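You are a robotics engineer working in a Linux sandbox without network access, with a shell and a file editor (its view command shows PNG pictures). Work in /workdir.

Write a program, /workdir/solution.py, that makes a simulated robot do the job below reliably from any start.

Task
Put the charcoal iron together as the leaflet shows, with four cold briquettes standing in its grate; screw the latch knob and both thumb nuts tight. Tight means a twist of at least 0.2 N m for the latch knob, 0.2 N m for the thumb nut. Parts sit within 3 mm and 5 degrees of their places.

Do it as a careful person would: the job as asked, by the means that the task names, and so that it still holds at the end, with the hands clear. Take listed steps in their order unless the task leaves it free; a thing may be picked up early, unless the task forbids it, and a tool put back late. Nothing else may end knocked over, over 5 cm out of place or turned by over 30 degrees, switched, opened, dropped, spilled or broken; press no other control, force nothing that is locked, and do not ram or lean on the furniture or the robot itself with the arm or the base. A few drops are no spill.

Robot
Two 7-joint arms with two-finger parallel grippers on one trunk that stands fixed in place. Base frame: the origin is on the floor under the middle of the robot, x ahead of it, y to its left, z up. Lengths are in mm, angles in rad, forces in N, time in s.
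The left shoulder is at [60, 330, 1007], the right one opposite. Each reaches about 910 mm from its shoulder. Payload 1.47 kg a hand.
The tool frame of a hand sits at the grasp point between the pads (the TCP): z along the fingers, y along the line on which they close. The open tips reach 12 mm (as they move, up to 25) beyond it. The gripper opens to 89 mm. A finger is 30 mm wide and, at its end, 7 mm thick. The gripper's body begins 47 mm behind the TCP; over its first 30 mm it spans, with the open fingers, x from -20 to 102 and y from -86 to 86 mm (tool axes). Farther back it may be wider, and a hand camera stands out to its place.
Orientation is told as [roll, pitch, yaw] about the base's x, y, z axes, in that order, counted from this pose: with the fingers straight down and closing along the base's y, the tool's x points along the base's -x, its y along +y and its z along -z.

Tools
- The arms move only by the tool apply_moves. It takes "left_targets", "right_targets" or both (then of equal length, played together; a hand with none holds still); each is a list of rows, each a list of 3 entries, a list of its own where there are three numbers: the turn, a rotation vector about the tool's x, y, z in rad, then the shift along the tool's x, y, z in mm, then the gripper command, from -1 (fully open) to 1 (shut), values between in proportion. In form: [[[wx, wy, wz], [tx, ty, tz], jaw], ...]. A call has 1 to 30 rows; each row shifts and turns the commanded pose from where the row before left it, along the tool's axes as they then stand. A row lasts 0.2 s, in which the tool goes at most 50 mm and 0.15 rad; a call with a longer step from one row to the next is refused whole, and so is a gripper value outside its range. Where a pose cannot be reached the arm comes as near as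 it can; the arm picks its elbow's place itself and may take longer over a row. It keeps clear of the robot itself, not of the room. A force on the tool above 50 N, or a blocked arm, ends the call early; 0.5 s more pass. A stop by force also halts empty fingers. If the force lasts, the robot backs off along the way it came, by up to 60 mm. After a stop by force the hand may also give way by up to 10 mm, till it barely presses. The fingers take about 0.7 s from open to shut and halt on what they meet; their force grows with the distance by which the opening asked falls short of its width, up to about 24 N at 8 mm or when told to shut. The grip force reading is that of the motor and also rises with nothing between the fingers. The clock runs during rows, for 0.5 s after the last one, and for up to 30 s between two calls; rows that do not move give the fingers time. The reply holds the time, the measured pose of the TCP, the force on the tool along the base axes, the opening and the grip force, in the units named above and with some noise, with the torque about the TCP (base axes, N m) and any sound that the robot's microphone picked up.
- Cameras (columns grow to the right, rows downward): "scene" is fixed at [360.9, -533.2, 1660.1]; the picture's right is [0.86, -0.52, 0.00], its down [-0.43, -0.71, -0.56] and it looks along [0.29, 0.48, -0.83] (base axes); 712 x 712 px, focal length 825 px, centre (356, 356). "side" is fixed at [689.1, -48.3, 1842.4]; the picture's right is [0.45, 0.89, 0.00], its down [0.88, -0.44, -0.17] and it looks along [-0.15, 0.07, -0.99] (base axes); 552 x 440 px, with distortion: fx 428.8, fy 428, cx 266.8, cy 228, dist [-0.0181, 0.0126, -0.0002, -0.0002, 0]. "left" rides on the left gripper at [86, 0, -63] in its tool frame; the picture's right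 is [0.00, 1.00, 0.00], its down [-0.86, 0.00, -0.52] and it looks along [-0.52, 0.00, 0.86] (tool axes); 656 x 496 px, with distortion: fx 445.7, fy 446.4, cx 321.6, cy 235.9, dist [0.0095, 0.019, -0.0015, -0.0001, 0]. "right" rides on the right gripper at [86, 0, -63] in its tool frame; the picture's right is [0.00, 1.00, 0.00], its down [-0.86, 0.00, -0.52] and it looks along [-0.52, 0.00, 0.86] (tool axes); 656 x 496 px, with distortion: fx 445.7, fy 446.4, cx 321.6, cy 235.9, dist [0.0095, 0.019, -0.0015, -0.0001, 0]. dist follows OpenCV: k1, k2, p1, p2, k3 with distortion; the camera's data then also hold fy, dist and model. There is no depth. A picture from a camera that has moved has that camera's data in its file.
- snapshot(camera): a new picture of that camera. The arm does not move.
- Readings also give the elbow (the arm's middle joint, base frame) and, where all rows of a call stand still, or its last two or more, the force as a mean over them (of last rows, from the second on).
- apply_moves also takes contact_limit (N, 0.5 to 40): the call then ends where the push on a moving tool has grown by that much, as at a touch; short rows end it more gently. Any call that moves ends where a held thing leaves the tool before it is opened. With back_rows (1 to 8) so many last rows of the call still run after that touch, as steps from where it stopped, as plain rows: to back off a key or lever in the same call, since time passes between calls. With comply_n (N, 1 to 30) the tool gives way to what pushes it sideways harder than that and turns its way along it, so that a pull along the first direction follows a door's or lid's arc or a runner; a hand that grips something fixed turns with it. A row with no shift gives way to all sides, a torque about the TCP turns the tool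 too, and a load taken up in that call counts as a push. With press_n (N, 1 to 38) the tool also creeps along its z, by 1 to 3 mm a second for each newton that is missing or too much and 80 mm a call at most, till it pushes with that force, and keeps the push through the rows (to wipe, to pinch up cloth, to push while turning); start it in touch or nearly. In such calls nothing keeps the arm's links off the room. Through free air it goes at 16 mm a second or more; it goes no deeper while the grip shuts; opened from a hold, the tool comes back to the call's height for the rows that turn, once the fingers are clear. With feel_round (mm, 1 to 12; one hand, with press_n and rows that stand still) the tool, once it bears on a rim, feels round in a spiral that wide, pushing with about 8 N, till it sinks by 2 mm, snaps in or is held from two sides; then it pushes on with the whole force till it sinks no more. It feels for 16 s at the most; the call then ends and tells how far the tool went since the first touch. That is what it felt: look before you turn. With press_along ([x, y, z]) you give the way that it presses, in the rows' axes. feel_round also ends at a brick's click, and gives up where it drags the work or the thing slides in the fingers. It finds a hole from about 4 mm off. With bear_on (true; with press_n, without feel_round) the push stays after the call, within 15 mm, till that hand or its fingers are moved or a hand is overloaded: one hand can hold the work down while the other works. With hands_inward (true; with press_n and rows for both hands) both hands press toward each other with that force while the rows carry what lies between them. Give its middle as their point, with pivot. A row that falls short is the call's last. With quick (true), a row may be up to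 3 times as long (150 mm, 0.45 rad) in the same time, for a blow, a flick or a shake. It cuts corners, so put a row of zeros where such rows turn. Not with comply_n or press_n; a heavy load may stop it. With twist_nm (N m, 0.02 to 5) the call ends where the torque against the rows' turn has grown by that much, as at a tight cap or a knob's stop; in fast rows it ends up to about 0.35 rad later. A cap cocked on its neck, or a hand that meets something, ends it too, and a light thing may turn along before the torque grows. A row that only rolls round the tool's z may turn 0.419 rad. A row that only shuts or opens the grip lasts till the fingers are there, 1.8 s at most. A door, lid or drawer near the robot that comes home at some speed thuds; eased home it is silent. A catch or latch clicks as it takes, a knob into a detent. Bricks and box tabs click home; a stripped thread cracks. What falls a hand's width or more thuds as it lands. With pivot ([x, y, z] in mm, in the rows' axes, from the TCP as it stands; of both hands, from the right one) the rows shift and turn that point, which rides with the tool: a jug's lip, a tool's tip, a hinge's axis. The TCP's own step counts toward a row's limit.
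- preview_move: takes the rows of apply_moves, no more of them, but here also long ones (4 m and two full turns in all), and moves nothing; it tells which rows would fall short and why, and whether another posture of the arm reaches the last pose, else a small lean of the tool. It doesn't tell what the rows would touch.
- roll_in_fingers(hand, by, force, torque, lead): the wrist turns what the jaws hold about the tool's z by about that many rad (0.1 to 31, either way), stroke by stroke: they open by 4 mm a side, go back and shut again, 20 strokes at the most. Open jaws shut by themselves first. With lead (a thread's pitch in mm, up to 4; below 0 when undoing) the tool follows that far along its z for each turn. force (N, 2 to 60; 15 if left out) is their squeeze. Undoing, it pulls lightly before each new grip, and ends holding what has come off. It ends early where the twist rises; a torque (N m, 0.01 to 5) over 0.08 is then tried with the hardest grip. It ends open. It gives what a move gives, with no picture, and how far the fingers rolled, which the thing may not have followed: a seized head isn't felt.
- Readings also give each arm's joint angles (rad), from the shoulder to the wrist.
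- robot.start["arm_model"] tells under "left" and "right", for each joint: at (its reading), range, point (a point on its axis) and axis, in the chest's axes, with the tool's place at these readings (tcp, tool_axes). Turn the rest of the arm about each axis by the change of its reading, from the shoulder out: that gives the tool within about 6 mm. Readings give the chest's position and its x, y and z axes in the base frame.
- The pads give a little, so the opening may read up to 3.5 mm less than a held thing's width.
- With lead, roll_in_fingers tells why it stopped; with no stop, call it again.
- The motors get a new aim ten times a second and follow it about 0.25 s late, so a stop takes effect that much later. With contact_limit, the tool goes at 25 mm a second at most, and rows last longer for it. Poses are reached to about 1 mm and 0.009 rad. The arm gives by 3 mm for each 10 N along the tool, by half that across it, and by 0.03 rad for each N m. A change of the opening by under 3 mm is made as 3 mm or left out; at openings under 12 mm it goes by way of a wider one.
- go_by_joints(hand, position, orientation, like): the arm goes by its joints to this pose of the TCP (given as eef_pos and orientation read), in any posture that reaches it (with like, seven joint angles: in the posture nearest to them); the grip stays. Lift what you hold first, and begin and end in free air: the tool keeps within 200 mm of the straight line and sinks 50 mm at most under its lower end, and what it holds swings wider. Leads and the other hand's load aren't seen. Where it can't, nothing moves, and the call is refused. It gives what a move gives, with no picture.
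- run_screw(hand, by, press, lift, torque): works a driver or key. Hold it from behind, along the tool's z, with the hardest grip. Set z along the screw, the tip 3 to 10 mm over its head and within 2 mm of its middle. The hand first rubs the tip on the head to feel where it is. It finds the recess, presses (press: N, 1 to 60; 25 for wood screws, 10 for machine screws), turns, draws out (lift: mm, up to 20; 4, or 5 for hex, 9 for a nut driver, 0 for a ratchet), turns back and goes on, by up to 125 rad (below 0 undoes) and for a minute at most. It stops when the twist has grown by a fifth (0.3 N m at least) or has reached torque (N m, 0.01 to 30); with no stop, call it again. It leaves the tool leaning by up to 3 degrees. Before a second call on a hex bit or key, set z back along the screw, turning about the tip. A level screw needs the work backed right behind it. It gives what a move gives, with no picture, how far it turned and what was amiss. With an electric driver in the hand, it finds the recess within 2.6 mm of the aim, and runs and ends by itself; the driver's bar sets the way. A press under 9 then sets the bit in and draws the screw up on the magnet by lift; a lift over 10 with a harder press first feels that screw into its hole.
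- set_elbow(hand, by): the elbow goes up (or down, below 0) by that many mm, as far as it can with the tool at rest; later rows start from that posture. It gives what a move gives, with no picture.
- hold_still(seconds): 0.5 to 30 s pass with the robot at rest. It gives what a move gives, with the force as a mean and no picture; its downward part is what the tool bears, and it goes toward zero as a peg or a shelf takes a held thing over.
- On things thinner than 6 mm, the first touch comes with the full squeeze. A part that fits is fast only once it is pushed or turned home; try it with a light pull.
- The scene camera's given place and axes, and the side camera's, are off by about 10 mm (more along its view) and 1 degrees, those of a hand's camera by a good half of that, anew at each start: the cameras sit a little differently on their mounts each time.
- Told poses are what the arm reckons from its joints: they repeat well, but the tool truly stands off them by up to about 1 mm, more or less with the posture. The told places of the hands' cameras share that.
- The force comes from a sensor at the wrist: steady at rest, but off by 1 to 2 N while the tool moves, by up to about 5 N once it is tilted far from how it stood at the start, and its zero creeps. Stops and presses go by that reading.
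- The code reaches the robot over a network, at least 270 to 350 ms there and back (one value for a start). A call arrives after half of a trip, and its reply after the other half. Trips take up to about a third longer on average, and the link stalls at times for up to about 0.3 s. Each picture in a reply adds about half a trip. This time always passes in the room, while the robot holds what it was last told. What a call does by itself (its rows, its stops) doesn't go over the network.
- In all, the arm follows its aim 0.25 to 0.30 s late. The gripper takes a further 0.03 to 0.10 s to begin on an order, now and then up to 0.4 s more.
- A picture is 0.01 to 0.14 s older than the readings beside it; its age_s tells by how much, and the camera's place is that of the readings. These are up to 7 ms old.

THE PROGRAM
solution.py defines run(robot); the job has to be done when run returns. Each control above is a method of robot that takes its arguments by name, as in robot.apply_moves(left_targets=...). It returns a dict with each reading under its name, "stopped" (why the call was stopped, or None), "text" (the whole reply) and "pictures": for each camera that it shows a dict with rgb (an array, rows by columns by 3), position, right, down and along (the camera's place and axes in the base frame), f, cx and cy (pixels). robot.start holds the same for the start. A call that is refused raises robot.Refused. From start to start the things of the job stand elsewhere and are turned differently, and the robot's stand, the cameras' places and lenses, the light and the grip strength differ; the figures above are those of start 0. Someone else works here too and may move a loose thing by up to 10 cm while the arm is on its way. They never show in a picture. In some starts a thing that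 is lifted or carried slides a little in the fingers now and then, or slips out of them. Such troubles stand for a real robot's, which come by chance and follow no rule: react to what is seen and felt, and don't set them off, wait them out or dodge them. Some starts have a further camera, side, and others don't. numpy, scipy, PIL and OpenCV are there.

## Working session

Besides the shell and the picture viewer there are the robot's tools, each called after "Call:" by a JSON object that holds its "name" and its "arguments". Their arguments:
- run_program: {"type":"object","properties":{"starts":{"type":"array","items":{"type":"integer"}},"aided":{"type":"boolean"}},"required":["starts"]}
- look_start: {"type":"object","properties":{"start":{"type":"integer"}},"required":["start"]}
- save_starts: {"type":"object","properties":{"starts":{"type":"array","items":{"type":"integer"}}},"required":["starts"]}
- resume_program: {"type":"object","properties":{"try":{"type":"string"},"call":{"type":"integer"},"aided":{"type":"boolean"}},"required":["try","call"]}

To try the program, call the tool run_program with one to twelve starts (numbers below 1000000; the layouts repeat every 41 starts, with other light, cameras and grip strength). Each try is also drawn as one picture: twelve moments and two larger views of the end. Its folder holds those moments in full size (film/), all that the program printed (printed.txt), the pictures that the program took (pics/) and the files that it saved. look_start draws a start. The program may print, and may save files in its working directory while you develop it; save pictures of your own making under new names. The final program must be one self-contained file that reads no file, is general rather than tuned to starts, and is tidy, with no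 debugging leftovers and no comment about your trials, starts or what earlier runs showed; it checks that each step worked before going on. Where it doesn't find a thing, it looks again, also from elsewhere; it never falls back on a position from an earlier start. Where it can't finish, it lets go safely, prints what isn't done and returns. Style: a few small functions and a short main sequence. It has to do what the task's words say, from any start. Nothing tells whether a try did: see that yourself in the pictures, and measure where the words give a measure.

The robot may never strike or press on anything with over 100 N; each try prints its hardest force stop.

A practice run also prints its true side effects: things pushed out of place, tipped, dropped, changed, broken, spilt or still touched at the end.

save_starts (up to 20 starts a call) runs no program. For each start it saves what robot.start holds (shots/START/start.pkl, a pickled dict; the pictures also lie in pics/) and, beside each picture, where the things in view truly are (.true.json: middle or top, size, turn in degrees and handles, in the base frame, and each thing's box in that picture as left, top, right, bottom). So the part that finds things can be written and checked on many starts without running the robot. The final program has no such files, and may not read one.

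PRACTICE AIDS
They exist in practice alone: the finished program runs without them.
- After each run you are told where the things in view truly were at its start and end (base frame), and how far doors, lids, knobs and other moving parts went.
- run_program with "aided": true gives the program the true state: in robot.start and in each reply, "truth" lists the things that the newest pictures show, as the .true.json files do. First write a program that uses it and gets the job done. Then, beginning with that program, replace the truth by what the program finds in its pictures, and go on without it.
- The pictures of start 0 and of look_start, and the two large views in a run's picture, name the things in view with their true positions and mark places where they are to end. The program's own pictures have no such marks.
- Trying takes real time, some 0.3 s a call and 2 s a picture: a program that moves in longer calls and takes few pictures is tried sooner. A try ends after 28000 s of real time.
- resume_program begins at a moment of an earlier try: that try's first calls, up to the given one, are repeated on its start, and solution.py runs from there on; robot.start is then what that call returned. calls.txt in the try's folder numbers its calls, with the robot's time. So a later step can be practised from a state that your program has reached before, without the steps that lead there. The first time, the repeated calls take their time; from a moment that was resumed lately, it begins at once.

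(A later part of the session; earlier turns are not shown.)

```bash
cd /workdir; cat dev/src/6_planning.py; cat dev/src/7_bench.py
```

```text
# ---------------------------------------------------------------- planning grasps

GRIPS = {"grate": (11.4, -2.2, 33), "lid": (24, np.mean(LID_STUDS), 11), "shield": (50, 0, 1.5), "handle": (28, 0, 11),
         "briquette": (28, 0, 24), "knob": (28, 0, 27), "pillar": (20, 0, 27), "nut": (27, 0, 9)}
PLAY, LEAST_PLAY = 11, 7
Family = namedtuple("Family", "width tilt grasps costs")
Hop = namedtuple("Hop", "cost arm source width grasp target")
NO_HOP = Hop(np.inf, None, None, None, None, None)


def opening(kind):
    return round(GRIPS[kind][0] + PLAY)


@lru_cache(None)
def swept(width, play=PLAY):
    """Points of the open hand, and of the finger tips shut on a part of that width."""
    shut = hand_points(round(width))
    return np.r_[hand_points(round(width + play)), shut[shut[:, 2] > 18]]


def family(kind, pinch, width, tilt, depths, count=None):
    """The best tool poses, in a part's frame, that are slid sideways and inward from a pinch, with a cost for a poor hold."""
    shape, rated = SHAPES[kind], []
    pad = np.mgrid[-12:13, :1, -28:-1].reshape(3, -1).T + (0, width / 2 - 1.3, tip(width))
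    for side, depth in itertools.product(sorted(range(-56, 57, 7), key=abs), depths):
        grasp = pinch @ spun("y", tilt) @ at(side, 0, depth - tip(width))
        area = min((shape.gaps(moved(grasp, pad * (1, way, 1))).min(1) < 0).sum() for way in (1, -1))
        if area >= 20 and shape.gaps(moved(grasp, hand_points(round(width + PLAY)))).min() > 2.5:
            swinging = 3 * abs(grasp[1, 1]) if kind == "lid" else 0
            rated.append((3 * ramp(area, 130, 20) + abs(side) / 10 + swinging, grasp))
    rated = sorted(rated, key=lambda pair: pair[0])[:count]
    return Family(width, tilt, np.array([grasp for _, grasp in rated]), np.array([cost for cost, _ in rated]))


@lru_cache(None)
def usual_family(kind, yaw, tilt):
    width, x, z = GRIPS[kind]
    depths = 10, 7, 4.5, 2, 0.7, -0.5, -4
    return family(kind, at(x, 0, z) @ hand_pose(yaw), width, tilt, depths, 15 if kind in ROUND_PARTS else None)


def usual_families(kind):
    """The grasps with which a part can be put in its seat, straight ones first."""
    tilts, yaws = [0, 15, -15, 30, -30], range(0, 360, 15 if kind == "lid" else 180)
    if kind in ROUND_PARTS:
        tilts, yaws = tilts + [45, -45, 52, 60, -60, 67, 75, -75, 90, -90, 105, -105, 120, -120, 135, -135], [0]
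    return (usual_family(kind, yaw, tilt) for tilt in tilts for yaw in yaws)


def level_families(kind, place):
    """Grasps with level fingers across any side of a part, however it lies."""
    axes = alike(kind, place)[0][:3, :3].T
    for tilt, (x, y, z) in itertools.product((0, 20, -20), [*axes, *-axes]):
        pinch = inv(place) @ at(*moved(place, SHAPES[kind].middle)) @ hand_pose(np.degrees(np.arctan2(-x, y)))
        across = moved(inv(pinch), SHAPES[kind].corners)[:, 1]
        if abs(z) < 0.6 and np.ptp(across) < 70:
            yield family(kind, pinch @ at(y=across.min() + np.ptp(across) / 2), round(np.ptp(across)), tilt, range(-6, 18))


def alike(kind, place):
    """The poses that show a part just as this one does, and let about level fingers take it."""
    if kind not in ROUND_PARTS:
        return np.array([place, place @ spun("z", 180)][:1 + (kind in TWO_ENDED)])
    if abs(place[2, 2]) > 0.99:
        return np.array([place @ spun("z", yaw) for yaw in range(0, 360, 15)])
    level = place @ spun("z", np.degrees(np.arctan2(place[2, 1], place[2, 0])))
    ends = [level, level @ upended(SHAPES[kind])][:1 + (kind in TWO_ENDED)]
    return np.array([end @ spun("z", yaw + roll) for end in ends for yaw in (0, 180) for roll in (0, 8, -8, 17, -17)])


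def crowding(width, tools, room):
    """A cost for how near the hand comes to other things at each pose; inf where it can't get by them."""
    gaps = room.gaps(tools, swept(width, LEAST_PLAY), 0)
    costs, free = np.where(gaps < -0.3, np.inf, 4 * ramp(gaps, 2, 0)), gaps >= -0.3
    for play, margin, wanted, cost in ((LEAST_PLAY, 2, 1, 7), (PLAY, 2, 2.5, 6), (PLAY, 4, 0.5, 3), (PLAY, 8, 0.5, 1)):
        costs[free] += cost * ramp(room.gaps(tools[free], swept(width, play), margin), wanted, 0)
    return costs


def options(arms, kind, places, width, grasps, room):
    """The cost, by arm, place and grasp, of holding a part there."""
    tools = places[:, None] @ grasps
    costs = crowding(width, tools.reshape(-1, 4, 4), room).reshape(tools.shape[:2]) + 14 * np.abs(tools[..., 2, 1])
    free = np.isfinite(costs).any(1)
    easiest, costs = tools[free, costs[free].argmin(1)], np.tile(costs, (len(arms), 1, 1))
    if free.any():
        heights = np.maximum(headroom(easiest, swept(width), room), 15 - room.gaps(places[free], SHAPES[kind].edges["point"], 20))
        for arm, cost in zip(arms, costs):
            cost[free] += arm.effort(easiest, heights + 5, room)[:, None] + arm.repetition(tools[free])
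    return costs


def best_hop(arms, kind, place, targets, room, extra=0, anyhow=False):
    """The cheapest way for one arm to take a part from its place to one of the targets."""
    best, sources = NO_HOP, place[None] if anyhow else alike(kind, place)
    for width, tilt, grasps, holds in level_families(kind, place) if anyhow else usual_families(kind):
        if abs(tilt) / 12 + 1 >= best.cost:
            break
        taking = options(arms, kind, sources, width, grasps, room) if len(grasps) else np.inf
        if np.isfinite(taking).any():
            giving = options(arms, kind, targets, width, grasps, room) + np.reshape(extra, (-1, 1))
            total = taking + giving.min(1, keepdims=True) + holds + abs(tilt) / 12
            arm, source, grasp = np.unravel_index(total.argmin(), total.shape)
            if total.min() < best.cost:
                target = targets[giving[arm, :, grasp].argmin()]
                best = Hop(total.min(), arms[arm], sources[source], width, grasps[grasp], target)
    return best


def free_spots(board, radius, room):
    """Roomy places on the board, apart from one another, the handiest first."""
    spots = moved(board, np.mgrid[-400:401:15, -135:136:15, :1].reshape(3, -1).T)
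    bare = np.abs(room.heights[0] - board[2, 3]) < 4
    space = cv2.distanceTransform((room.heights[0] < board[2, 3] + 4).astype(np.uint8), cv2.DIST_L2, 3)[Room.cells(spots)]
    usable = (cv2.distanceTransform(bare.astype(np.uint8), cv2.DIST_L2, 3)[Room.cells(spots)] > radius) & (space > radius + 15)
    merit = np.minimum(space - radius, 55) - 0.1 * norm(spots[:, :2] - (430, 0), axis=1)
    spots = spots[usable][np.argsort(-merit[usable])]
    return [spots[k] for k in apart(spots, 70)[:10]]


def standing_at(spot):
    return np.array([at(*spot) @ spun("z", yaw) for yaw in range(0, 360, 15)])


def lying_at(spot, kind):
    return np.array([at(*spot + (0, 0, GRIPS[kind][0] / 2)) @ spun("z", yaw) @ spun("y", 90) @ at(*-SHAPES[kind].middle) @ spun("z", roll)
                     for yaw in range(0, 360, 30) for roll in (0, 180)])


def detour(arms, part, seats, board, room):
    """A hop to a spot on the board from which the seat is easier to reach, with the cost of both."""
    kind, best = part.kind, NO_HOP
    spots = free_spots(board, part.shape.radius, room)
    for spot in spots:
        first = best_hop(arms, kind, part.pose, standing_at(spot), room)
        cost = first.cost + best_hop(arms, kind, first.target, seats, room).cost if first.arm else np.inf
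        best = first._replace(cost=cost + 2) if cost + 2 < best.cost else best
        if best.cost < 18:
            break
    if best.arm or not spots or kind not in ROUND_PARTS:
        return best
    lying = np.concatenate([lying_at(spot, kind) for spot in spots[:4]])
    width, _, grasps, _ = usual_family(kind, 0, 60)
    onward = options(arms, kind, lying, width, grasps, room).min((0, 2)).reshape(-1, 2).min(1).repeat(2)
    return best_hop(arms, kind, part.pose, lying, room, onward + 20)


def escape(arms, part, board, room):
    """A hop that takes a part out of an awkward place to a free spot, tilted as it is."""
    foot = np.r_[part.middle()[:2], moved(part.pose, part.shape.corners)[:, 2].min()]
    targets = [at(*spot) @ spun("z", yaw) @ at(*-foot) @ part.pose
               for spot in free_spots(board, part.shape.radius, room)[:3] for yaw in range(0, 360, 45)]
    return best_hop(arms, part.kind, part.pose, np.array(targets), room, 30, anyhow=True) if targets else NO_HOP


def drags(arms, part, room):
    """Ways to draw a flat part under the finger tips to where it can be gripped, as (cost, arm, tool, shift)."""
    (width, _, grasps, _), edges = usual_family(part.kind, 0, 0), part.shape.edges["point"]
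    spots = moved(part.pose, part.shape.middle + np.mgrid[-50:51:25, -10:11:10, :1].reshape(3, -1).T)
    spots[:, 2] = Room(0, [part]).height(spots, 4) + tip(0)
    tools = np.array([at(*spot) @ hand_pose(yaw) for spot in spots for yaw in range(0, 360, 30)])
    tools = tools[room.gaps(tools, hand_points(0), 4) > 1]
    for far, bearing in itertools.product((45, 80, 120), range(0, 360, 30) if len(tools) else ()):
        way = np.array([at(*spun("z", bearing)[:3, 0] * gone) for gone in np.linspace(0, far, 8)])
        gaps, flat = room.gaps(way @ part.pose, edges, 0), at(*(way[-1] @ part.pose)[:3, 3]) @ spun("z", heading(part.pose))
        if gaps.min() < min(gaps[0], 0) - 2 or abs(room.height(flat[:3, 3]) - room.height(part.middle())) > 14:
            continue
        flat = at(z=-room.gaps(flat, edges, 0)[0]) @ flat
        cost = options(arms, part.kind, alike(part.kind, flat), width, grasps, room).min() + far / 20
        cost += 30 * abs(part.pose[2, 1] * part.pose[:3, 0] @ way[-1, :3, 3] / far)
        free = tools[room.gaps(way[:, None] @ tools, hand_points(0), 4).reshape(8, -1).min(0) > 1] if cost < 60 else ()
        for arm in arms if len(free) else ():
            costs = arm.effort(free, headroom(free, hand_points(0), room), room) + arm.effort(way[-1] @ free, 50, room)
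            costs += norm(free[:, :2, 3] - part.middle()[:2], axis=1) / 10 + arm.repetition(free)
            yield cost + costs.min(), arm, free[costs.argmin()], way[-1]


def stroke_window(arms, kind, tool, room):
    """The arm, the middle pose and the half angle for the longest free turns about the tool's axis."""
    tools = np.array([tool @ spun("z", yaw) for yaw in range(0, 360, 5)])
    free = room.gaps(tools, hand_points(opening(kind)), 4) > 1
    halves = 5 * (np.cumprod([np.roll(free, k) & np.roll(free, -k) for k in range(18)], 0).sum(0) - 1)
    rated = []
    for arm in arms:
        joints = arm.postures(tools, room)[0]
        reach = np.minimum(halves, np.degrees(arm.high[6] - np.abs(joints[:, 6])) - 15)
        cost = arm.effort(tools, headroom(tools, swept(GRIPS[kind][0]), room), room) + np.where(reach < 20, np.inf, -reach / 10)
        cost += arm.repetition(tools)
        rated.append((cost.min(), arm, tools[cost.argmin()], reach[cost.argmin()]))
    cost, *window = min(rated, key=lambda option: option[0])
    if np.isinf(cost):
        raise Setback(f"there is no room to turn the {kind}")
    return window

# ---------------------------------------------------------------- keeping track of the things

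PARTS = {"body": 1, "lid": 1, "grate": 1, "shield": 1, "handle": 1, **ROUND_PARTS}
TOUR = [(-110, 400, 250, 31, 320), (100, 400, 200, 31, 320), (130, 220, 180, 40, 300), (-110, 220, 150, 31, 310),
        (0, 350, 100, 15, 330), (130, 80, 110, 35, 300), (0, 0, 90, 5, 290), (-130, 50, 130, 31, 300),
        (0, 0, 180, 55, 280), (0, 0, 230, 31, 250), (0, 130, 280, 10, 320), (240, 110, 180, 55, 480)]


class Bench:
    """The two arms, and the things on the table as far as they are known."""

    def __init__(self, robot):
        self.arms = [Arm(robot, name) for name in ("left", "right")]
        self.active = self.arms[0]
        self.things, self.table, self.begun = [], TABLE, False

    def named(self, kind):
        return [thing for thing in self.things if thing.kind == kind]

    def missing(self):
        held = [arm.load.kind for arm in self.arms if arm.load]
        counts = {kind: count - len(self.named(kind)) - held.count(kind) for kind, count in PARTS.items()}
        return {kind: count for kind, count in counts.items() if count}

    def room(self, *left_out):
        return Room(self.table, [thing for thing in self.things if thing not in left_out])

    def wary_room(self, height=120):
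        """A room that allows for parts up to that height whose places are not known."""
        return Room(self.table + height, self.things)

    def park(self, arm):
        if norm(arm.tool()[:3, 3] - arm.rest[:3, 3]) > 20:
            arm.visit(arm.rest, self.wary_room())

    def use(self, arm):
        """Gets the other arm out of this one's way."""
        self.active = arm
        self.park(self.arms[arm is self.arms[0]])

    def look(self, point, yaw, tilt, distance, room, arms=None):
        """A view of a point from about that direction, in a list; an empty one if there is no way there."""
        ways = [(arm, *arm.viewpoint(point, yaw, tilt, distance, room)) for arm in arms or self.arms]
        arm, cost, tool, joints = min(ways, key=lambda way: way[1] + 2 * (way[0] is not self.active))
        if np.isinf(cost):
            return []
        self.use(arm)
        try:
            if arm.opening < FULL_WIDTH:
                arm.grip(FULL_WIDTH)
            arm.travel(tool, joints, room)
        except Setback:
            return []
        return [arm.snap()]

    def look_around(self, point, distance, room, count=3):
        arm = self.active
        yaw, turn = heading(arm.tool() @ DOWNWARD), -120 * np.sign(arm.joints[6] * arm.chain(arm.joints)[2][0, 6, 2])
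        return [view for k in range(count) for view in self.look(point, yaw + k * turn, 10, distance, room)]

    def tour(self, spread=1.0, turn=0):
        """Views all over the board and around it."""
        middle, room = self.named("board")[0].pose[:3, 3], self.wary_room()
        return [view for arm in sorted(self.arms, key=lambda arm: arm is not self.active) for x, y, yaw, tilt, distance in TOUR
                for view in self.look(middle + (spread * x, spread * y * arm.side, 0), yaw * arm.side + turn, tilt, distance, room, [arm])]

    def find_board(self):
        views = []
        for x in (480, 380, 600):
            for arm in sorted(self.arms, key=lambda arm: arm is not self.active):
                views += self.look(np.array([x, 250 * arm.side, TABLE]), 270 * arm.side, 31, 480, self.wary_room(), [arm])
            for place in likely_places("board", views, TABLE + BOARD_THICKNESS, [], 1):
                place = fit(SHAPES["board"], place, views, [], (24, 16, 10, 6), spreads(20, 2, 0.3, 3))
                return Thing("board", place if place[0, 1] > 0 else place @ spun("z", 180)), views
        raise Setback("the board is not to be seen")

    def survey(self):
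        """Finds the board, the leaflet and the large parts, and calibrates the arms on them."""
        board, views = self.find_board()
        leaflet = Thing("leaflet", board.pose @ at(0, 195, -BOARD_THICKNESS))
        self.things = [board, leaflet]
        views += self.tour()
        calibrate(self.arms, [board], views, (24, 16, 10, 6))
        self.table = board.pose[2, 3] - BOARD_THICKNESS
        self.things = [board]
        self.spot(views, [kind for kind in PARTS if kind not in ROUND_PARTS])
        calibrate(self.arms, self.things, views, (6, 4, 3, 3))
        self.table = board.pose[2, 3] - BOARD_THICKNESS
        for thing in self.things[1:]:
            thing.pose = settled(thing.kind, thing.pose, views, screens_for(self.things, thing), self.room(thing))
        leaflet.pose = leaflet_place(board.pose, views, screens_for(self.things))
        self.things.append(leaflet)
        self.complete(views)

    def spot(self, views, kinds, hunches=(), least=SURE):
        """Adds the missing parts of these kinds that the views show. Gives the doubtful places."""
        doubtful = []
        for kind, count in self.missing().items():
            if kind in kinds:
                for quality, place in candidates(kind, count, views, self.things, self.room(), hunches, self.begun):
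                    if quality > least:
                        self.things.append(Thing(kind, place))
                    else:
                        doubtful.append(place)
        return doubtful

    def complete(self, views, hunches=()):
        """Looks closer, and then from elsewhere, until no part is missing."""
        close = []
        for least, elsewhere in ((0.45, None), (0.41, (1, 0)), (0.39, (1.3, 40)), (0.37, (0.8, -40))):
            for place in self.spot((self.tour(*elsewhere) if elsewhere else views) + close, PARTS, hunches):
                close, hunches = close[-6:] + self.look_around(place[:3, 3], 260, self.wary_room()), [*hunches, place]
                self.spot(close, PARTS, [place], least)
            if not self.missing():
                return
        raise Setback(f"not found: {', '.join(self.missing())}")

    def search(self, part):
        """Finds a part again that is not where it was taken to be."""
        self.things = [thing for thing in self.things if thing is not part]
        self.complete(self.look_around(part.middle(), 340, self.wary_room()), [part.pose])

    def refit(self, thing, views, spread, held=(), widely=False):
        """A thing's pose by fresh views, and how well they bear it out."""
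        screens, rated = screens_for(self.things, thing) + list(held), []
        guesses = [thing.pose] + ([scan(thing.kind, thing.pose, views, screens, self.room(thing))[1]] if widely else [])
        for guess in guesses:
            place = fit(thing.shape, guess, views, screens, (12, 8, 5, 3, 3), spread)
            rated.append((place, support(thing.shape, place, views, screens) - 0.05 * (guess is not thing.pose)))
        return max(rated, key=lambda pair: pair[1])

    def iron(self):
        """The body, and the parts that have been put on it."""
        return [thing for thing in self.things if thing.kind in PARTS and not thing.loose]

    def next_parts(self, kind):
        """The loose parts of a kind; those that lie in or on the iron come before all others."""
        body, = self.named("body")
        loose = [part for part in self.named(kind) if part.loose]
        return [part for part in loose if (np.abs(moved(inv(body.pose), part.middle())[:2]) < (125, 55)).all()] or loose

    def follow(self, anchor, seen):
        """Moves the iron over the board to where one of its parts is seen, if that is truly elsewhere."""
        middle = at(*anchor.middle())
        nudge = vector(inv(middle) @ seen @ inv(anchor.pose) @ middle) * (1, 1, 0, 0, 0, 1)
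        if norm(nudge[:3]) + 100 * abs(nudge[5]) > 2.2:
            for thing in self.iron():
                thing.pose = middle @ pose(nudge[:3], nudge[3:]) @ inv(middle) @ thing.pose

    def sight_iron(self, views):
        """How the views show the iron, as a move from where it is taken to be; None if they don't show it there."""
        anchor = max(self.iron(), key=lambda thing: (thing.kind == "lid", thing.kind == "body"))
        seen, quality = self.refit(anchor, views, spreads(3, 2, 0.5, 1.5))
        if quality < 0.25:
            return None
        if quality > 0.4:
            self.follow(anchor, seen)
        return seen @ inv(anchor.pose)

    def check_iron(self):
        """Makes sure where the iron stands, and looks for it further afield if it has been moved."""
        body, = self.named("body")
        others = [thing for thing in self.things if thing not in self.iron()]
        for distance in (300, 400, 340):
            views, before = self.look_around(body.middle(), distance, self.wary_room(190), 2 + (distance > 300)), body.pose
            if self.sight_iron(views) is not None:
                return
            for _, place in candidates("body", 1, views, others, Room(self.table, others), [before]):
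                self.follow(body, place)
                if self.sight_iron(views) is None:
                    self.follow(body, before)
        raise Setback("the iron is not to be seen")

    def review(self):
        """Looks over the whole bench again for loose parts that have moved."""
        views = self.tour()
        for part in [thing for thing in self.things if thing.loose]:
            near = nearest_views(part.middle(), views, screens_for(self.things, part), 5)
            if self.refit(part, near, spreads(1, 1, 1, 1))[1] < SURE - 0.1:
                self.things.remove(part)
        self.complete(views)
```

```bash
cd /workdir; cat runs/038_start177/printed.txt | head -60; grep -n '>\|INJECT\|drop' runs/038_start177/log.txt | cut -c1-200 | sed -n 1,200p | tail -130
```

```text
Setback: the shield slipped out.
Setback: the shield slipped out.
Setback: there is no way to bring the shield to its seat.
Setback: the handle slipped out.
Setback: the handle slipped out.
The iron is put together.
calls 685 robot 1290s real 1233s
1:[0 0s] > survey 
11:[11 21s]  > tour 
80:[93 136s] > check_iron 
87:[100 177s] > pick lid right cost2.7 w24 at[ 435.4 -395.9  801.2] lean0 grasp[-30.5   0.   31.7] tilt-0
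99:[111 218s]  > check_load 
102:[113 219s] > insert 
103:[113 219s]  > carry 
107:[116 225s]  > check_load 
111:[118 226s]  > lower 
117:[122 236s]  > release 
120:[124 240s] > sits 
132:[134 254s] > pick shield right cost3.6 w50 at[ 555.5 -390.   762.5] lean0 grasp[-21.    0.   17.3] tilt-0
141:[142 270s]  > check_load 
144:[144 271s] > insert 
145:[144 271s]  > carry 
155:[149 282s] > recover 
157:[150 284s]  > search 
168:[162 302s] > check_iron 
175:[169 313s] > pick shield left cost16.5 w50 at[392.6 -87.7 761.1] lean8 grasp[-35.    0.   23.6] tilt-0
189:[182 340s]  > check_load 
192:[184 341s] > insert 
193:[184 341s]  > carry 
201:[187 346s] > recover 
203:[188 348s]  > search 
213:[199 364s] > check_iron 
220:[206 374s] > draw_out 
229:[214 397s]  > search 
243:[228 418s] > draw_out 
250:[234 441s]  > search 
264:[248 464s] > draw_out 
271:[254 486s]  > search 
285:[268 509s] > draw_out 
293:[275 536s]  > search 
307:[289 557s] > draw_out 
317:[298 585s]  > search 
332:[312 606s] > recover 
334:[313 610s] > check_iron 
341:[320 620s] > review 
342:[320 620s]  > tour 
414:[403 744s] > draw_out 
422:[410 769s]  > search 
436:[424 790s] > draw_out 
443:[430 812s]  > search 
457:[444 835s] > draw_out 
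464:[450 858s]  > search 
478:[464 881s] > draw_out 
487:[472 904s]  > search 
503:[488 929s] > pick shield right cost29.7 w50 at[ 403.3 -106.6  753.6] lean0 grasp[35.   0.  23.6] tilt-0
514:[498 951s]  > check_load 
517:[500 952s] > insert 
518:[500 952s]  > carry 
523:[504 962s]  > check_load 
527:[506 963s]  > lower 
532:[509 974s]  > release 
535:[511 978s] > sits 
546:[519 989s] > pick pillar left cost1.0 w20 at[520.9 120.1 774.3] lean0 grasp[-0.   0.  42.3] tilt-0
556:[528 1007s]  > check_load 
559:[530 1008s] > insert 
560:[530 1008s]  > carry 
567:[536 1022s]  > check_load 
571:[538 1024s]  > lower 
577:[542 1038s]  > release 
580:[544 1043s] > sits 
591:[552 1054s] > pick pillar left cost1.0 w20 at[ 324.8 -205.2  762.4] lean0 grasp[-0.   0.  42.3] tilt-0
600:[560 1069s]  > check_load 
603:[562 1070s] > insert 
604:[562 1070s]  > carry 
608:[565 1076s]  > check_load 
612:[567 1078s]  > lower 
617:[570 1089s]  > release 
620:[572 1093s] > sits 
630:[579 1103s] > pick handle right cost0.0 w28 at[ 630.7 -390.   763.1] lean0 grasp[-0.  0. 29.] tilt-0
641:[589 1123s]  > check_load 
644:[591 1125s] > insert 
645:[591 1125s]  > carry 
653:[594 1131s] > recover 
655:[595 1133s]  > search 
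668:[609 1155s] > check_iron 
675:[616 1167s] > pick handle right cost2.1 w28 at[ 561.1 -260.6  763.1] lean0 grasp[-21.    0.   36.5] tilt-0
686:[626 1184s]  > check_load 
689:[628 1185s] > insert 
690:[628 1185s]  > carry 
700:[633 1195s] > recover 
702:[634 1197s]  > search 
713:[646 1215s] > check_iron 
720:[653 1231s] > pick handle left cost15.9 w28 at[472.4 -92.8 836.4] lean0 grasp[27.2  0.  44.7] tilt-15
732:[664 1253s]  > check_load 
735:[666 1254s] > insert 
736:[666 1254s]  > carry 
740:[669 1262s]  > check_load 
744:[671 1263s]  > lower 
749:[674 1271s]  > release 
752:[676 1276s] > sits 
762:[684 1287s] > clear_hands 
```

```bash
cd /workdir; cat dev/src/5_arm.py
```

```text
# ---------------------------------------------------------------- the arms

FULL_WIDTH = 88.8
DOWNWARD = spun("y", 180)
BENT_BACK = -0.5  # with the sixth joint beyond this, go_by_joints may choose a posture and a way of its own


def hand_pose(yaw, tilt=0.0):
    """The tool turned about the vertical, then tilted so that its camera rises."""
    return spun("z", yaw) @ DOWNWARD @ spun("y", tilt)


def headroom(tools, points, room):
    """How far the tool must rise from each pose to be clear of everything around."""
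    return np.maximum(50, 15 - room.gaps(tools, points, 20))


class Arm:
    """An arm with its calibration. The robot's own poses are called told, all others are true.

    Its wrist keeps out of the barred balls, where the other arm stands and rests.
    """

    def __init__(self, robot, name):
        self.robot, self.name = robot, name
        model = robot.start["arm_model"][name]
        chest = frame(robot.start["chest axes"], robot.start["chest position"])
        self.pivots, self.axes = moved(chest, np.array(model["point"])), np.array(model["axis"]) @ chest[:3, :3].T
        self.axes /= norm(self.axes, axis=1, keepdims=True)
        self.zero, self.zero_tool = np.array(model["at"]), chest @ frame(model["tool_axes"], model["tcp"])
        self.low, self.high = np.array(model["range"]).T
        self.side = np.sign(self.pivots[0, 1])
        self.rest = at(300, 480 * self.side, 1090) @ hand_pose(-90 * self.side)
        self.barred = [(point * (1, -1, 1), 240) for point in (self.pivots[0], self.rest[:3, 3] + (0, 0, 100))]
        self.calibration, self.cast = np.zeros(12), None
        self.load = self.grasp = self.span = self.taken = None
        self.tried = []
        self.read(robot.start)
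        self.aim, self.opening = self.told, self.width

    def chain(self, joints):
        """For rows of joint angles: the tool's pose, and each joint's pivot and axis."""
        joints = np.atleast_2d(joints)
        link, pivots, axes = np.tile(np.eye(4), (len(joints), 1, 1)), [], []
        for angle, pivot, axis in zip((joints - self.zero).T[..., None, None], self.pivots, self.axes):
            pivots.append(link[:, :3, :3] @ pivot + link[:, :3, 3])
            axes.append(link[:, :3, :3] @ axis)
            cross = np.cross(np.eye(3), axis)
            link[:, :3, :3] = link[:, :3, :3] @ (np.eye(3) + np.sin(angle) * cross + (1 - np.cos(angle)) * cross @ cross)
            link[:, :3, 3] = pivots[-1] - link[:, :3, :3] @ pivot
        return link @ self.zero_tool, np.stack(pivots, 1), np.stack(axes, 1)

    def correction(self, joints):
        """What makes a told pose true, given the calibrated offsets of the first six joints."""
        told, true = self.chain([joints, joints + np.r_[self.calibration[6:], 0]])[0]
        return true @ inv(told)

    def camera(self):
        return CAMERA @ pose(self.calibration[:3], self.calibration[3:6])

    def solve(self, targets, joints, rounds=14):
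        """Joint angles for the targets near the given ones, and how awkward they are (inf: out of reach)."""
        joints = np.array(np.broadcast_to(joints, (len(targets), 7)))
        for remaining in range(rounds, 0, -1):
            tools, pivots, axes = self.chain(joints)
            turns = Rotation.from_matrix(targets[:, :3, :3] @ tools[:, :3, :3].transpose(0, 2, 1)).as_rotvec()
            error = np.c_[(targets - tools)[:, :3, 3] / 300, turns][..., None]
            columns = np.concatenate([np.cross(axes, tools[:, None, :3, 3] - pivots) / 300, axes], 2)
            rows = columns.transpose(0, 2, 1)
            cramped = np.maximum(self.low + 0.45 - joints, 0) - np.maximum(joints - self.high + 0.45, 0)
            step = (cramped - 0.2 * joints * (0, 0, 1, 0, 1, 0, 0))[..., None] * (remaining > 5)
            step = (step + columns @ np.linalg.solve(rows @ columns + 1e-3 * np.eye(6), error - rows @ step))[..., 0]
            joints += step / np.maximum(1, np.abs(step).max(1, keepdims=True) / 0.6)
            joints = np.clip(joints, self.low + 0.12, self.high - 0.12)
        twist = np.abs(joints[:, [2, 4]])
        cost = twist.sum(1) + 4 * ramp(joints[:, 3], 1.0, 0.55) + 2 * ramp(np.abs(joints[:, 6]), 2.4, 3)
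        fine = (300 * norm(error, axis=(1, 2)) < 1.5) & (joints[:, 3] > 0.55) & (twist < 1.3).all(1)
        for point, radius in self.barred:
            fine &= norm(pivots[:, 4] - point, axis=1) > radius
        return joints, np.where(fine, cost, np.inf)

    def postures(self, targets, room):
        """The easiest posture for each target that keeps the forearm off the room, and its cost."""
        away = targets[:, :3, 3] - 245 * targets[:, :3, 2] - self.pivots[0]
        seeds = np.tile([0, 0.2, 0, 1.7, 0, 1.3, 0], (3, len(targets), 1))
        seeds[..., 0] = np.arctan2(away[:, 1], away[:, 0]) * self.axes[0, 2]
        seeds[..., 6] = [[-2], [0], [2]]
        joints, cost = self.solve(np.tile(targets, (3, 1, 1)), seeds.reshape(-1, 7), 22)
        pivots = self.chain(joints)[1]
        forearm = np.linspace(pivots[:, 3], pivots[:, 4], 8)
        cost[(forearm[..., 2] - room.height(forearm, 50)).min(0) < 70] = np.inf
        best = cost.reshape(3, -1).argmin(0) * len(targets) + np.arange(len(targets))
        return joints[best], cost[best]

    def effort(self, tools, heights, room):
        """How awkward it is to reach each pose and to rise from it by its height."""
        joints, cost = self.postures(tools, room)
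        raised = tools.copy()
        raised[:, 2, 3] += heights
        return np.maximum(cost, self.solve(raised, joints)[1])

    def repetition(self, tools):
        """For each pose, a cost for how often about the same one has been tried in this step."""
        return sum(5 * (norm((tools - tried) * (40, 40, 40, 1), axis=(-2, -1)) < 20) for tried in self.tried)

    def read(self, reply):
        turn = Rotation.from_euler("xyz", reply[f"{self.name}_orientation"]).as_rotvec()
        self.told = pose(reply[f"{self.name}_eef_pos"], turn) @ DOWNWARD
        self.joints, self.width = np.array(reply[f"{self.name}_joint angles"]), reply[f"{self.name}_width"]
        self.force, self.torque = np.array(reply[f"{self.name}_ft_force"]), np.array(reply[f"{self.name}_torque"])

    def tool(self):
        return self.correction(self.joints) @ self.told

    def aimed(self):
        return self.correction(self.joints) @ self.aim

    def lost_load(self):
        return self.load and self.width < self.span - 6

    def finish(self, reply, aim):
        """Takes in a reply. Tells whether the call ran to its end and reached its aim."""
        self.read(reply)
        miss = np.inf if reply["stopped"] else norm(vector(inv(aim) @ self.told) * (1, 1, 1, 60, 60, 60))
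        self.aim = aim if miss < 2.5 else self.told
        if self.lost_load():
            raise Setback(f"the {self.load.kind} slipped out")
        return miss < 5

    def play(self, steps, **options):
        """Runs rows given as (step of the tool, opening)."""
        for first in range(0, len(steps), 30):
            aim, rows = self.aim, []
            for step, self.opening in steps[first:first + 30]:
                aim, change = aim @ step, vector(step)
                rows.append([change[3:].tolist(), change[:3].tolist(), max(-1.0, 1 - 2 * self.opening / FULL_WIDTH)])
            if not self.finish(self.robot.apply_moves(**{f"{self.name}_targets": rows}, **options), aim):
                return False
        return True

    def steps_to(self, target, stride=30):
        told = inv(self.correction(self.solve(target[None], self.joints, 4)[0][0])) @ target
        change = vector(inv(self.aim) @ told)
        turn = 0.4 if norm(change[3:5]) < 1e-3 and norm(change[:3]) < 1e-3 else 0.14
        count = int(max(norm(change[:3]) / stride, norm(change[3:]) / turn)) + 1
        way = [pose(*np.split(change * k / count, 2)) for k in range(count + 1)]
        return [(inv(a) @ b, self.opening) for a, b in zip(way, way[1:])]

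    def move(self, target, stride=30, **options):
        return self.play(self.steps_to(target, stride), **options)

    def press(self, seconds, **options):
        """Pushes straight down by feel."""
        self.play([(np.eye(4), self.opening)] * round(5 * seconds), press_along=(-self.told[2, :3]).tolist(), **options)
        self.aim = self.told

    def grip(self, width):
        self.play([(np.eye(4), width)] * 2)

    def outline(self):
        """Points on the hand and on what it holds, in the tool frame."""
        points = hand_points(round(max(self.width, self.opening)))
        return np.r_[points, moved(inv(self.grasp), self.load.shape.edges["point"])] if self.load else points

    def raised(self, joints, height):
        """A posture that much higher, drawn in toward the shoulder as far as the reach demands."""
        tool = self.chain(joints)[0][0]
        inward = (self.pivots[0] - tool[:3, 3]) * (1, 1, 0)
        targets = [pose(inward / norm(inward) * pull + (0, 0, height)) @ tool for pull in (0, 25, 50, 90, 140)]
        found, cost = self.solve(np.array(targets), joints)
        return found[cost.argmin() if np.isfinite(cost.min()) else -1]

    def travel(self, target, joints, room):
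        """Goes by the joints to a pose, as low as the things on the way allow."""
        for height in (0, 40, 90, 160, 240):
            corners = [self.raised(end, height) for end in (self.joints, joints) if height]
            way = [self.joints, *corners, joints]
            tools = self.chain(np.concatenate([np.linspace(a, b, 25) for a, b in zip(way, way[1:])]))[0]
            gaps = room.gaps(tools, self.outline(), 16)
            if gaps.min() > min(10, gaps[0] - 3) and gaps[25 if corners else 0:].min() > 10:
                for corner in corners:
                    self.swing(corner)
                return self.swing(joints, inv(self.correction(joints)) @ target)
        raise Setback(f"the {self.name} arm has no free way")

    def swing(self, joints, told=None, longest=2.0):
        """Follows the straight line in joint space, in pieces for which the robot keeps to that line."""
        told, change = self.chain(joints)[0][0] if told is None else told, joints - self.joints
        if joints[5] < BENT_BACK:
            if self.joints[5] > BENT_BACK + 0.25:
                self.swing(self.joints + change * (BENT_BACK + 0.05 - self.joints[5]) / change[5], None, longest)
            return self.glide(joints, told)
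        if np.abs(change).max() > longest:
            self.swing(self.joints + change / 2, None, longest)
            return self.swing(joints, told, longest)
        angles = Rotation.from_matrix((told @ DOWNWARD)[:3, :3]).as_euler("xyz")
        try:
            reply = self.robot.go_by_joints(hand=self.name, position=told[:3, 3].tolist(),
                                            orientation=angles.tolist(), like=joints.tolist())
        except self.robot.Refused as refusal:
            if np.abs(change).max() < 0.3:
                self.barred.append((self.chain(joints)[1][0, 4], 110))
                raise Setback(f"the {self.name} arm was refused a move: {refusal}") from None
            return self.swing(joints, told, 0.8 * np.abs(change).max())
        if not self.finish(reply, told):
            raise Setback(f"the {self.name} arm did not arrive: {reply['stopped']}")

    def glide(self, joints, told):
        """Leads the tool by rows along the way that the straight line in joint space gives it."""
        way = self.chain(np.linspace(self.joints, joints, 300))[0]
        rows = np.cumsum([norm(vector(inv(a) @ b) / (35, 35, 35, 0.12, 0.12, 0.12)) for a, b in zip(way, way[1:])]) // 1
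        way = [self.aim, *way[2:][np.diff(rows) > 0], told]
        if not self.play([(inv(a) @ b, self.opening) for a, b in zip(way, way[1:])]):
            raise Setback(f"the {self.name} arm did not arrive")

    def visit(self, target, room, height=0):
        """Goes to a pose, or to that height over it in a posture from which the way down is easy."""
        ends = np.array([at(z=height) @ target, target])
        joints, above = self.solve(ends[[0, 0]], self.postures(ends, room)[0])
        below = self.solve(ends[[1, 1]], joints)[1]
        cost = above + np.minimum(below, 20)
        if np.isinf(cost.min()):
            raise Setback(f"the {self.name} arm cannot reach its aim")
        self.travel(ends[0], joints[cost.argmin()], room)

    def hover(self, tool, room):
        """Goes to where a straight way down leads to the pose."""
        self.tried.append(tool)
        self.visit(tool, room, headroom(tool, self.outline(), room)[0])

    def withdraw(self, room):
        self.move(at(z=headroom(self.tool(), self.outline(), room)[0]) @ self.aimed(), stride=12)

    def snap(self):
        self.read(self.robot.hold_still(seconds=0.5))
        return View(self, self.robot.snapshot(camera=self.name)["pictures"][self.name])

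    def viewpoint(self, point, yaw, tilt, distance, room):
        """The free and reachable way to look at a point that comes nearest to the one asked for."""
        changes = list(itertools.product((0, 20, -20, 45, -45, 80, -80, 130, -130), (0, 15, -15, 30), (0, 50, 100)))
        cameras = [hand_pose(yaw + turn, tilt + tip_up) @ CAMERA for turn, tip_up, _ in changes]
        for camera, (_, _, further) in zip(cameras, changes):
            camera[:3, 3] = point - (distance + further) * camera[:3, 2]
        tools = np.array(cameras) @ inv(CAMERA)
        joints, cost = self.postures(tools, room)
        cost += np.abs(changes) @ (1 / 25, 1 / 15, 1 / 40) + np.where(room.gaps(tools, self.outline(), 20) < 20, np.inf, 0)
        return cost.min(), tools[cost.argmin()], joints[cost.argmin()]
```

```bash
cd /workdir; cat runs/038_start168/printed.txt | head -30; grep -n '>' runs/038_start168/log.txt | cut -c1-160 | sed -n 1,70p; ls runs/038_start168 runs/038_start168/film
```

```text
Setback: the lid slipped out.
Setback: the shield slipped out.
Setback: the shield slipped out.
Setback: the right arm cannot reach its aim.
Setback: the shield is not where it was.
Setback: the shield is not where it was.
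Setback: the shield is not where it was.
Setback: the shield is not where it was.
Setback: the shield is not where it was.
Setback: the shield is not where it was.
GIVE UP shield
Setback: the shield has shifted in the fingers.
The iron is put together.
calls 611 robot 1070s real 955s
1:[0 0s] > survey 
12:[12 24s]  > tour 
75:[88 137s] > check_iron 
82:[95 177s] > pick lid right cost4.0 w24 at[ 534.8 -245.9  801.3] lean0 grasp[-30.5   0.   31.7] tilt-0
96:[106 227s] > recover 
98:[107 229s]  > search 
111:[121 252s] > check_iron 
117:[127 266s] > pick lid right cost4.0 w24 at[ 535.6 -245.5  801.2] lean0 grasp[-30.5   0.   31.7] tilt-0
127:[136 288s]  > check_load 
130:[138 289s] > insert 
131:[138 289s]  > carry 
135:[141 295s]  > check_load 
139:[143 297s]  > lower 
144:[146 304s]  > release 
147:[148 309s] > sits 
159:[158 325s] > pick shield right cost3.5 w50 at[ 654.9 -239.9  763.5] lean0 grasp[-4.7  0.  19.1] tilt-15
168:[166 340s]  > check_load 
171:[168 341s] > insert 
172:[168 341s]  > carry 
180:[171 346s] > recover 
182:[172 348s]  > search 
192:[183 364s] > check_iron 
201:[192 382s] > pick shield right cost4.8 w50 at[ 656.  -202.8  763.2] lean0 grasp[-5.7  0.  22.8] tilt15
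213:[203 406s]  > check_load 
216:[205 407s] > insert 
217:[205 407s]  > carry 
225:[208 413s] > recover 
227:[209 414s]  > search 
249:[234 466s] > check_iron 
259:[243 480s] > pick shield right cost10.1 w50 at[794.8 -92.1 758.1] lean5 grasp[16.2 -0.  22.2] tilt15
263:[244 483s] > recover 
265:[245 485s] > check_iron 
272:[252 495s] > review 
273:[252 495s]  > tour 
347:[337 621s] > pick shield right cost11.1 w50 at[794.8 -92.1 758.1] lean5 grasp[-11.8   0.   23.1] tilt-30
353:[342 632s]  > search 
367:[355 654s] > recover 
369:[356 658s] > check_iron 
375:[362 667s] > pick shield right cost13.0 w50 at[794.6 -92.7 760.4] lean7 grasp[-19.4   0.   21.2] tilt-30
382:[368 676s]  > search 
396:[381 695s] > recover 
398:[382 699s] > check_iron 
404:[388 709s] > pick shield right cost16.5 w50 at[794.8 -92.5 760.6] lean7 grasp[11.8  0.  23.1] tilt-30
411:[394 720s]  > search 
425:[407 740s] > recover 
427:[408 744s] > check_iron 
433:[414 750s] > pick shield right cost17.7 w50 at[794.8 -92.6 760.7] lean7 grasp[-19.4   0.   21.2] tilt-30
439:[419 760s]  > search 
453:[432 780s] > recover 
455:[433 784s] > check_iron 
461:[439 794s] > review 
462:[439 794s]  > tour 
535:[523 913s] > pick shield right cost13.5 w50 at[794.6 -92.6 760.7] lean7 grasp[ 4.7  0.  19.1] tilt15
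541:[528 924s]  > search 
555:[541 945s] > recover 
557:[542 949s] > check_iron 
563:[548 958s] > pick shield right cost23.2 w50 at[794.5 -92.2 752.3] lean7 grasp[11.8  0.  23.1] tilt-30
569:[553 968s]  > search 
583:[566 988s] > recover 
585:[567 992s] > check_iron 
591:[573 1000s] > pick shield right cost32.7 w50 at[794.5 -92.1 751.1] lean7 grasp[11.8  0.  23.1] tilt-30
603:[584 1022s]  > check_load 
606:[586 1023s] > insert 
607:[586 1023s]  > carry 
611:[589 1030s]  > check_load 
616:[591 1031s] > clear_hands 
617:[591 1031s]  > recover 
619:[592 1035s]   > unload 
623:[595 1043s]    > release 
626:[597 1046s]    > search 
runs/038_start168:
calls.txt
film
film.png
log.txt
miss.txt
pics
printed.txt
solution.py
state0.pkl
state1.pkl
views.pkl

runs/038_start168/film:
00_0s.png
01_40s.png
02_65s.png
03_106s.png
04_207s.png
05_260s.png
06_359s.png
07_447s.png
08_615s.png
09_843s.png
10_937s.png
11_1071s.png
```

```bash
cd /workdir; sed -n 220,262p runs/038_start177/log.txt | cut -c1-200; cat dev/f6.py; cat dev/drop2.py; cat dev/wrapper_solution.py; ls runs/038_start177/pics | sed -n 40,60p
```

```text
[206 374s] > draw_out 
[207 379s]  . apply l 2  p [ 545.  -113.4  996.7] w 0.0 F [ 0.3 -0.1 -0.1] Tz 0.01 G 15.2   
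[208 381s]  . go_by l 0  p [ 507.8  -79.  1037.1] w 0.0 F [0.1 0.1 0. ] Tz 0.0 G 15.5   
[209 383s]  . go_by l 0  p [470.8 -83.7 968.9] w 0.0 F [ 0.1  0.  -0.1] Tz 0.02 G 14.5   
[210 386s]  . go_by l 0  p [427.6 -76.7 905.6] w 0.0 F [ 0.3  0.2 -0.1] Tz 0.01 G 14.6   
[211 387s]  . go_by l 0  p [428.3 -77.3 864.7] w 0.0 F [-0.1 -0.1 -0.1] Tz 0.02 G 15.4   
[212 392s]  . apply l 21 {'contact_limit': 3} p [427.6 -77.  789. ] w 0.0 F [-0.2  0.1  1.1] Tz 0.01 G 15.1 STOP stopped in row 21 (left hand): the force on the tool changed by as much as was asked; t
[213 395s]  . apply l 12 {'press_n': 8} p [382.8 -76.6 776.1] w 0.0 F [-0.1 -0.3  1. ] Tz 0.0 G 14.7   
[214 397s]  . apply l 5  p [383.7 -77.3 826.2] w 0.0 F [ 0.3 -0.1 -0.3] Tz 0.0 G 15.3   
[214 397s]  > search 
[215 400s]   . apply l 2  p [383.5 -77.6 826.2] w 88.5 F [0.2 0.1 0.1] Tz 0.0 G 0.1   
[216 401s]   . go_by l 0  p [383.9 -77.4 917. ] w 88.5 F [0.2 0.1 0.1] Tz 0.01 G 0.1   
[217 403s]   . go_by l 0  p [ 293.2   33.9 1090.5] w 88.5 F [0.3 0.4 0. ] Tz 0.0 G 0.0   
[218 404s]   . go_by l 0  p [379.9 -76.9 999.8] w 88.5 F [0.2 0.4 0. ] Tz 0.01 G 0.0   
[220 406s]   . snap left 47
[221 408s]   . go_by l 0  p [416.3 -98.8 997.9] w 88.5 F [0.1 0.4 0.2] Tz 0.0 G 0.1   
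[222 411s]   . go_by l 0  p [ 451.  -119.1  999.1] w 88.5 F [ 0.2 -0.1 -0.2] Tz 0.01 G 0.1   
[224 412s]   . snap left 48
[225 415s]   . go_by l 0  p [451.7 -79.2 997.9] w 88.5 F [ 0.1 -0.1  0. ] Tz 0.01 G 0.1   
[226 417s]   . go_by l 0  p [ 452.5  -36.1 1000.1] w 88.5 F [-0.1 -0.1  0.1] Tz 0.02 G 0.0   
[228 418s]   . snap left 49
[228 418s]   = candidates shield [(0.89, '[427.6 -76.8 759.4]', 14)]
[228 418s] < draw_out True
[228 418s] > draw_out 
[229 426s]  . go_by l 0  p [ 299.9  480.4 1090.1] w 88.5 F [ 0.2 -0.1  0.1] Tz 0.01 G 0.1   
[230 428s]  . apply r 2  p [ 300.  -480.3 1089.9] w 0.0 F [0.  0.5 0. ] Tz 0.0 G 16.1   
[231 431s]  . go_by r 0  p [427.7 -76.1 864.8] w 0.0 F [0.1 0.3 0.2] Tz 0.02 G 15.3   
[232 436s]  . apply r 21 {'contact_limit': 3} p [428.5 -76.7 789.6] w 0.0 F [-0.6 -0.1  1. ] Tz 0.01 G 15.8 STOP stopped in row 21 (right hand): the force on the tool changed by as much as was asked; 
[233 439s]  . apply r 12 {'press_n': 8} p [382.1 -76.4 776.9] w 0.0 F [0.1 0.4 0.1] Tz 0.0 G 15.8   
[234 441s]  . apply r 5  p [382.3 -76.6 827.1] w 0.0 F [-0.1  0.2  0.1] Tz 0.01 G 16.1   
[234 441s]  > search 
[235 443s]   . apply r 2  p [382.4 -76.6 827.1] w 88.8 F [0.  0.2 0. ] Tz 0.0 G 0.0   
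[236 444s]   . go_by r 0  p [382.9 -76.4 916.6] w 88.8 F [0.3 0.4 0.1] Tz 0.01 G 0.1   
[237 446s]   . go_by r 0  p [ 475.7  -78.  1090. ] w 88.8 F [0.  0.3 0. ] Tz -0.01 G 0.1   
[238 448s]   . go_by r 0  p [476.5 -77.  999.9] w 88.8 F [-0.1  0.2  0. ] Tz -0.01 G 0.0   
[240 449s]   . snap right 50
[241 452s]   . go_by r 0  p [441.3 -56.7 997.3] w 88.8 F [0.3 0.2 0. ] Tz 0.01 G 0.0   
[242 454s]   . go_by r 0  p [404.5 -34.6 999.9] w 88.8 F [ 0.   0.  -0.1] Tz 0.01 G 0.0   
[244 455s]   . snap right 51
[245 459s]   . go_by r 0  p [410.3 -78.1 996.6] w 88.8 F [0.2 0.3 0. ] Tz 0.01 G 0.0   
[246 462s]   . go_by r 0  p [ 418.8 -123.9  999.5] w 88.8 F [0.3 0.3 0. ] Tz 0.01 G 0.1   
[248 464s]   . snap right 52
[248 464s]   = candidates shield [(0.91, '[427.5 -77.1 760. ]', 14)]
from data import *
rows=[]
for c in sys.argv[1:]:
    run,n=c.split(':');run=os.environ.get('R','030')+'_start'+run if len(run)<5 else run;V=drop_views(run,int(n));th=V[0].things;kind=os.environ.get('K') or [k for r,m,k,p in drops(run) if m==int(n)][0]
    F={tuple(t['centre']):t for t in fallen(V,kind)};body=[t for t in th if t.kind=='body'][0]
    print(c,kind,[(t['centre'],t['tilt'],t['yaw'],moved(inv(body.pose),np.array(t['centre']))) for t in F.values()])
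    T=min(F.values(),key=lambda t:norm(t['centre']-body.middle()))
    rows.append(np.hstack([zoom(v,T['centre'],max(110,SHAPES[kind].radius*2.8),330) for v in V]))
cv2.imwrite('/workdir/view/a.png',np.vstack(rows)[...,::-1])
"dev: drops only the shield and the handle, several times"
import wrap,drop,sol
def main(robot,kinds=('lid','shield','pillar','handle'),times=2):
    wrap.STEPS=[s for s in sol.STEPS if s.kind in kinds]
    wrap.wrap(sol,'draw_out',after=lambda r,*a:r)
    wrap.main(robot,extra=drop.inject(('shield','handle'),times))
import sys
sys.path.insert(0, '/workdir/dev')
import wrap
def run(robot):
    wrap.main(robot)
073_left.png
076_left.json
076_left.png
080_left.json
080_left.png
084_left.json
084_left.png
087_left.json
087_left.png
091_left.json
091_left.png
095_left.json
095_left.png
099_left.json
099_left.png
107_left.json
107_left.png
110_left.json
110_left.png
115_left.json
115_left.png
```

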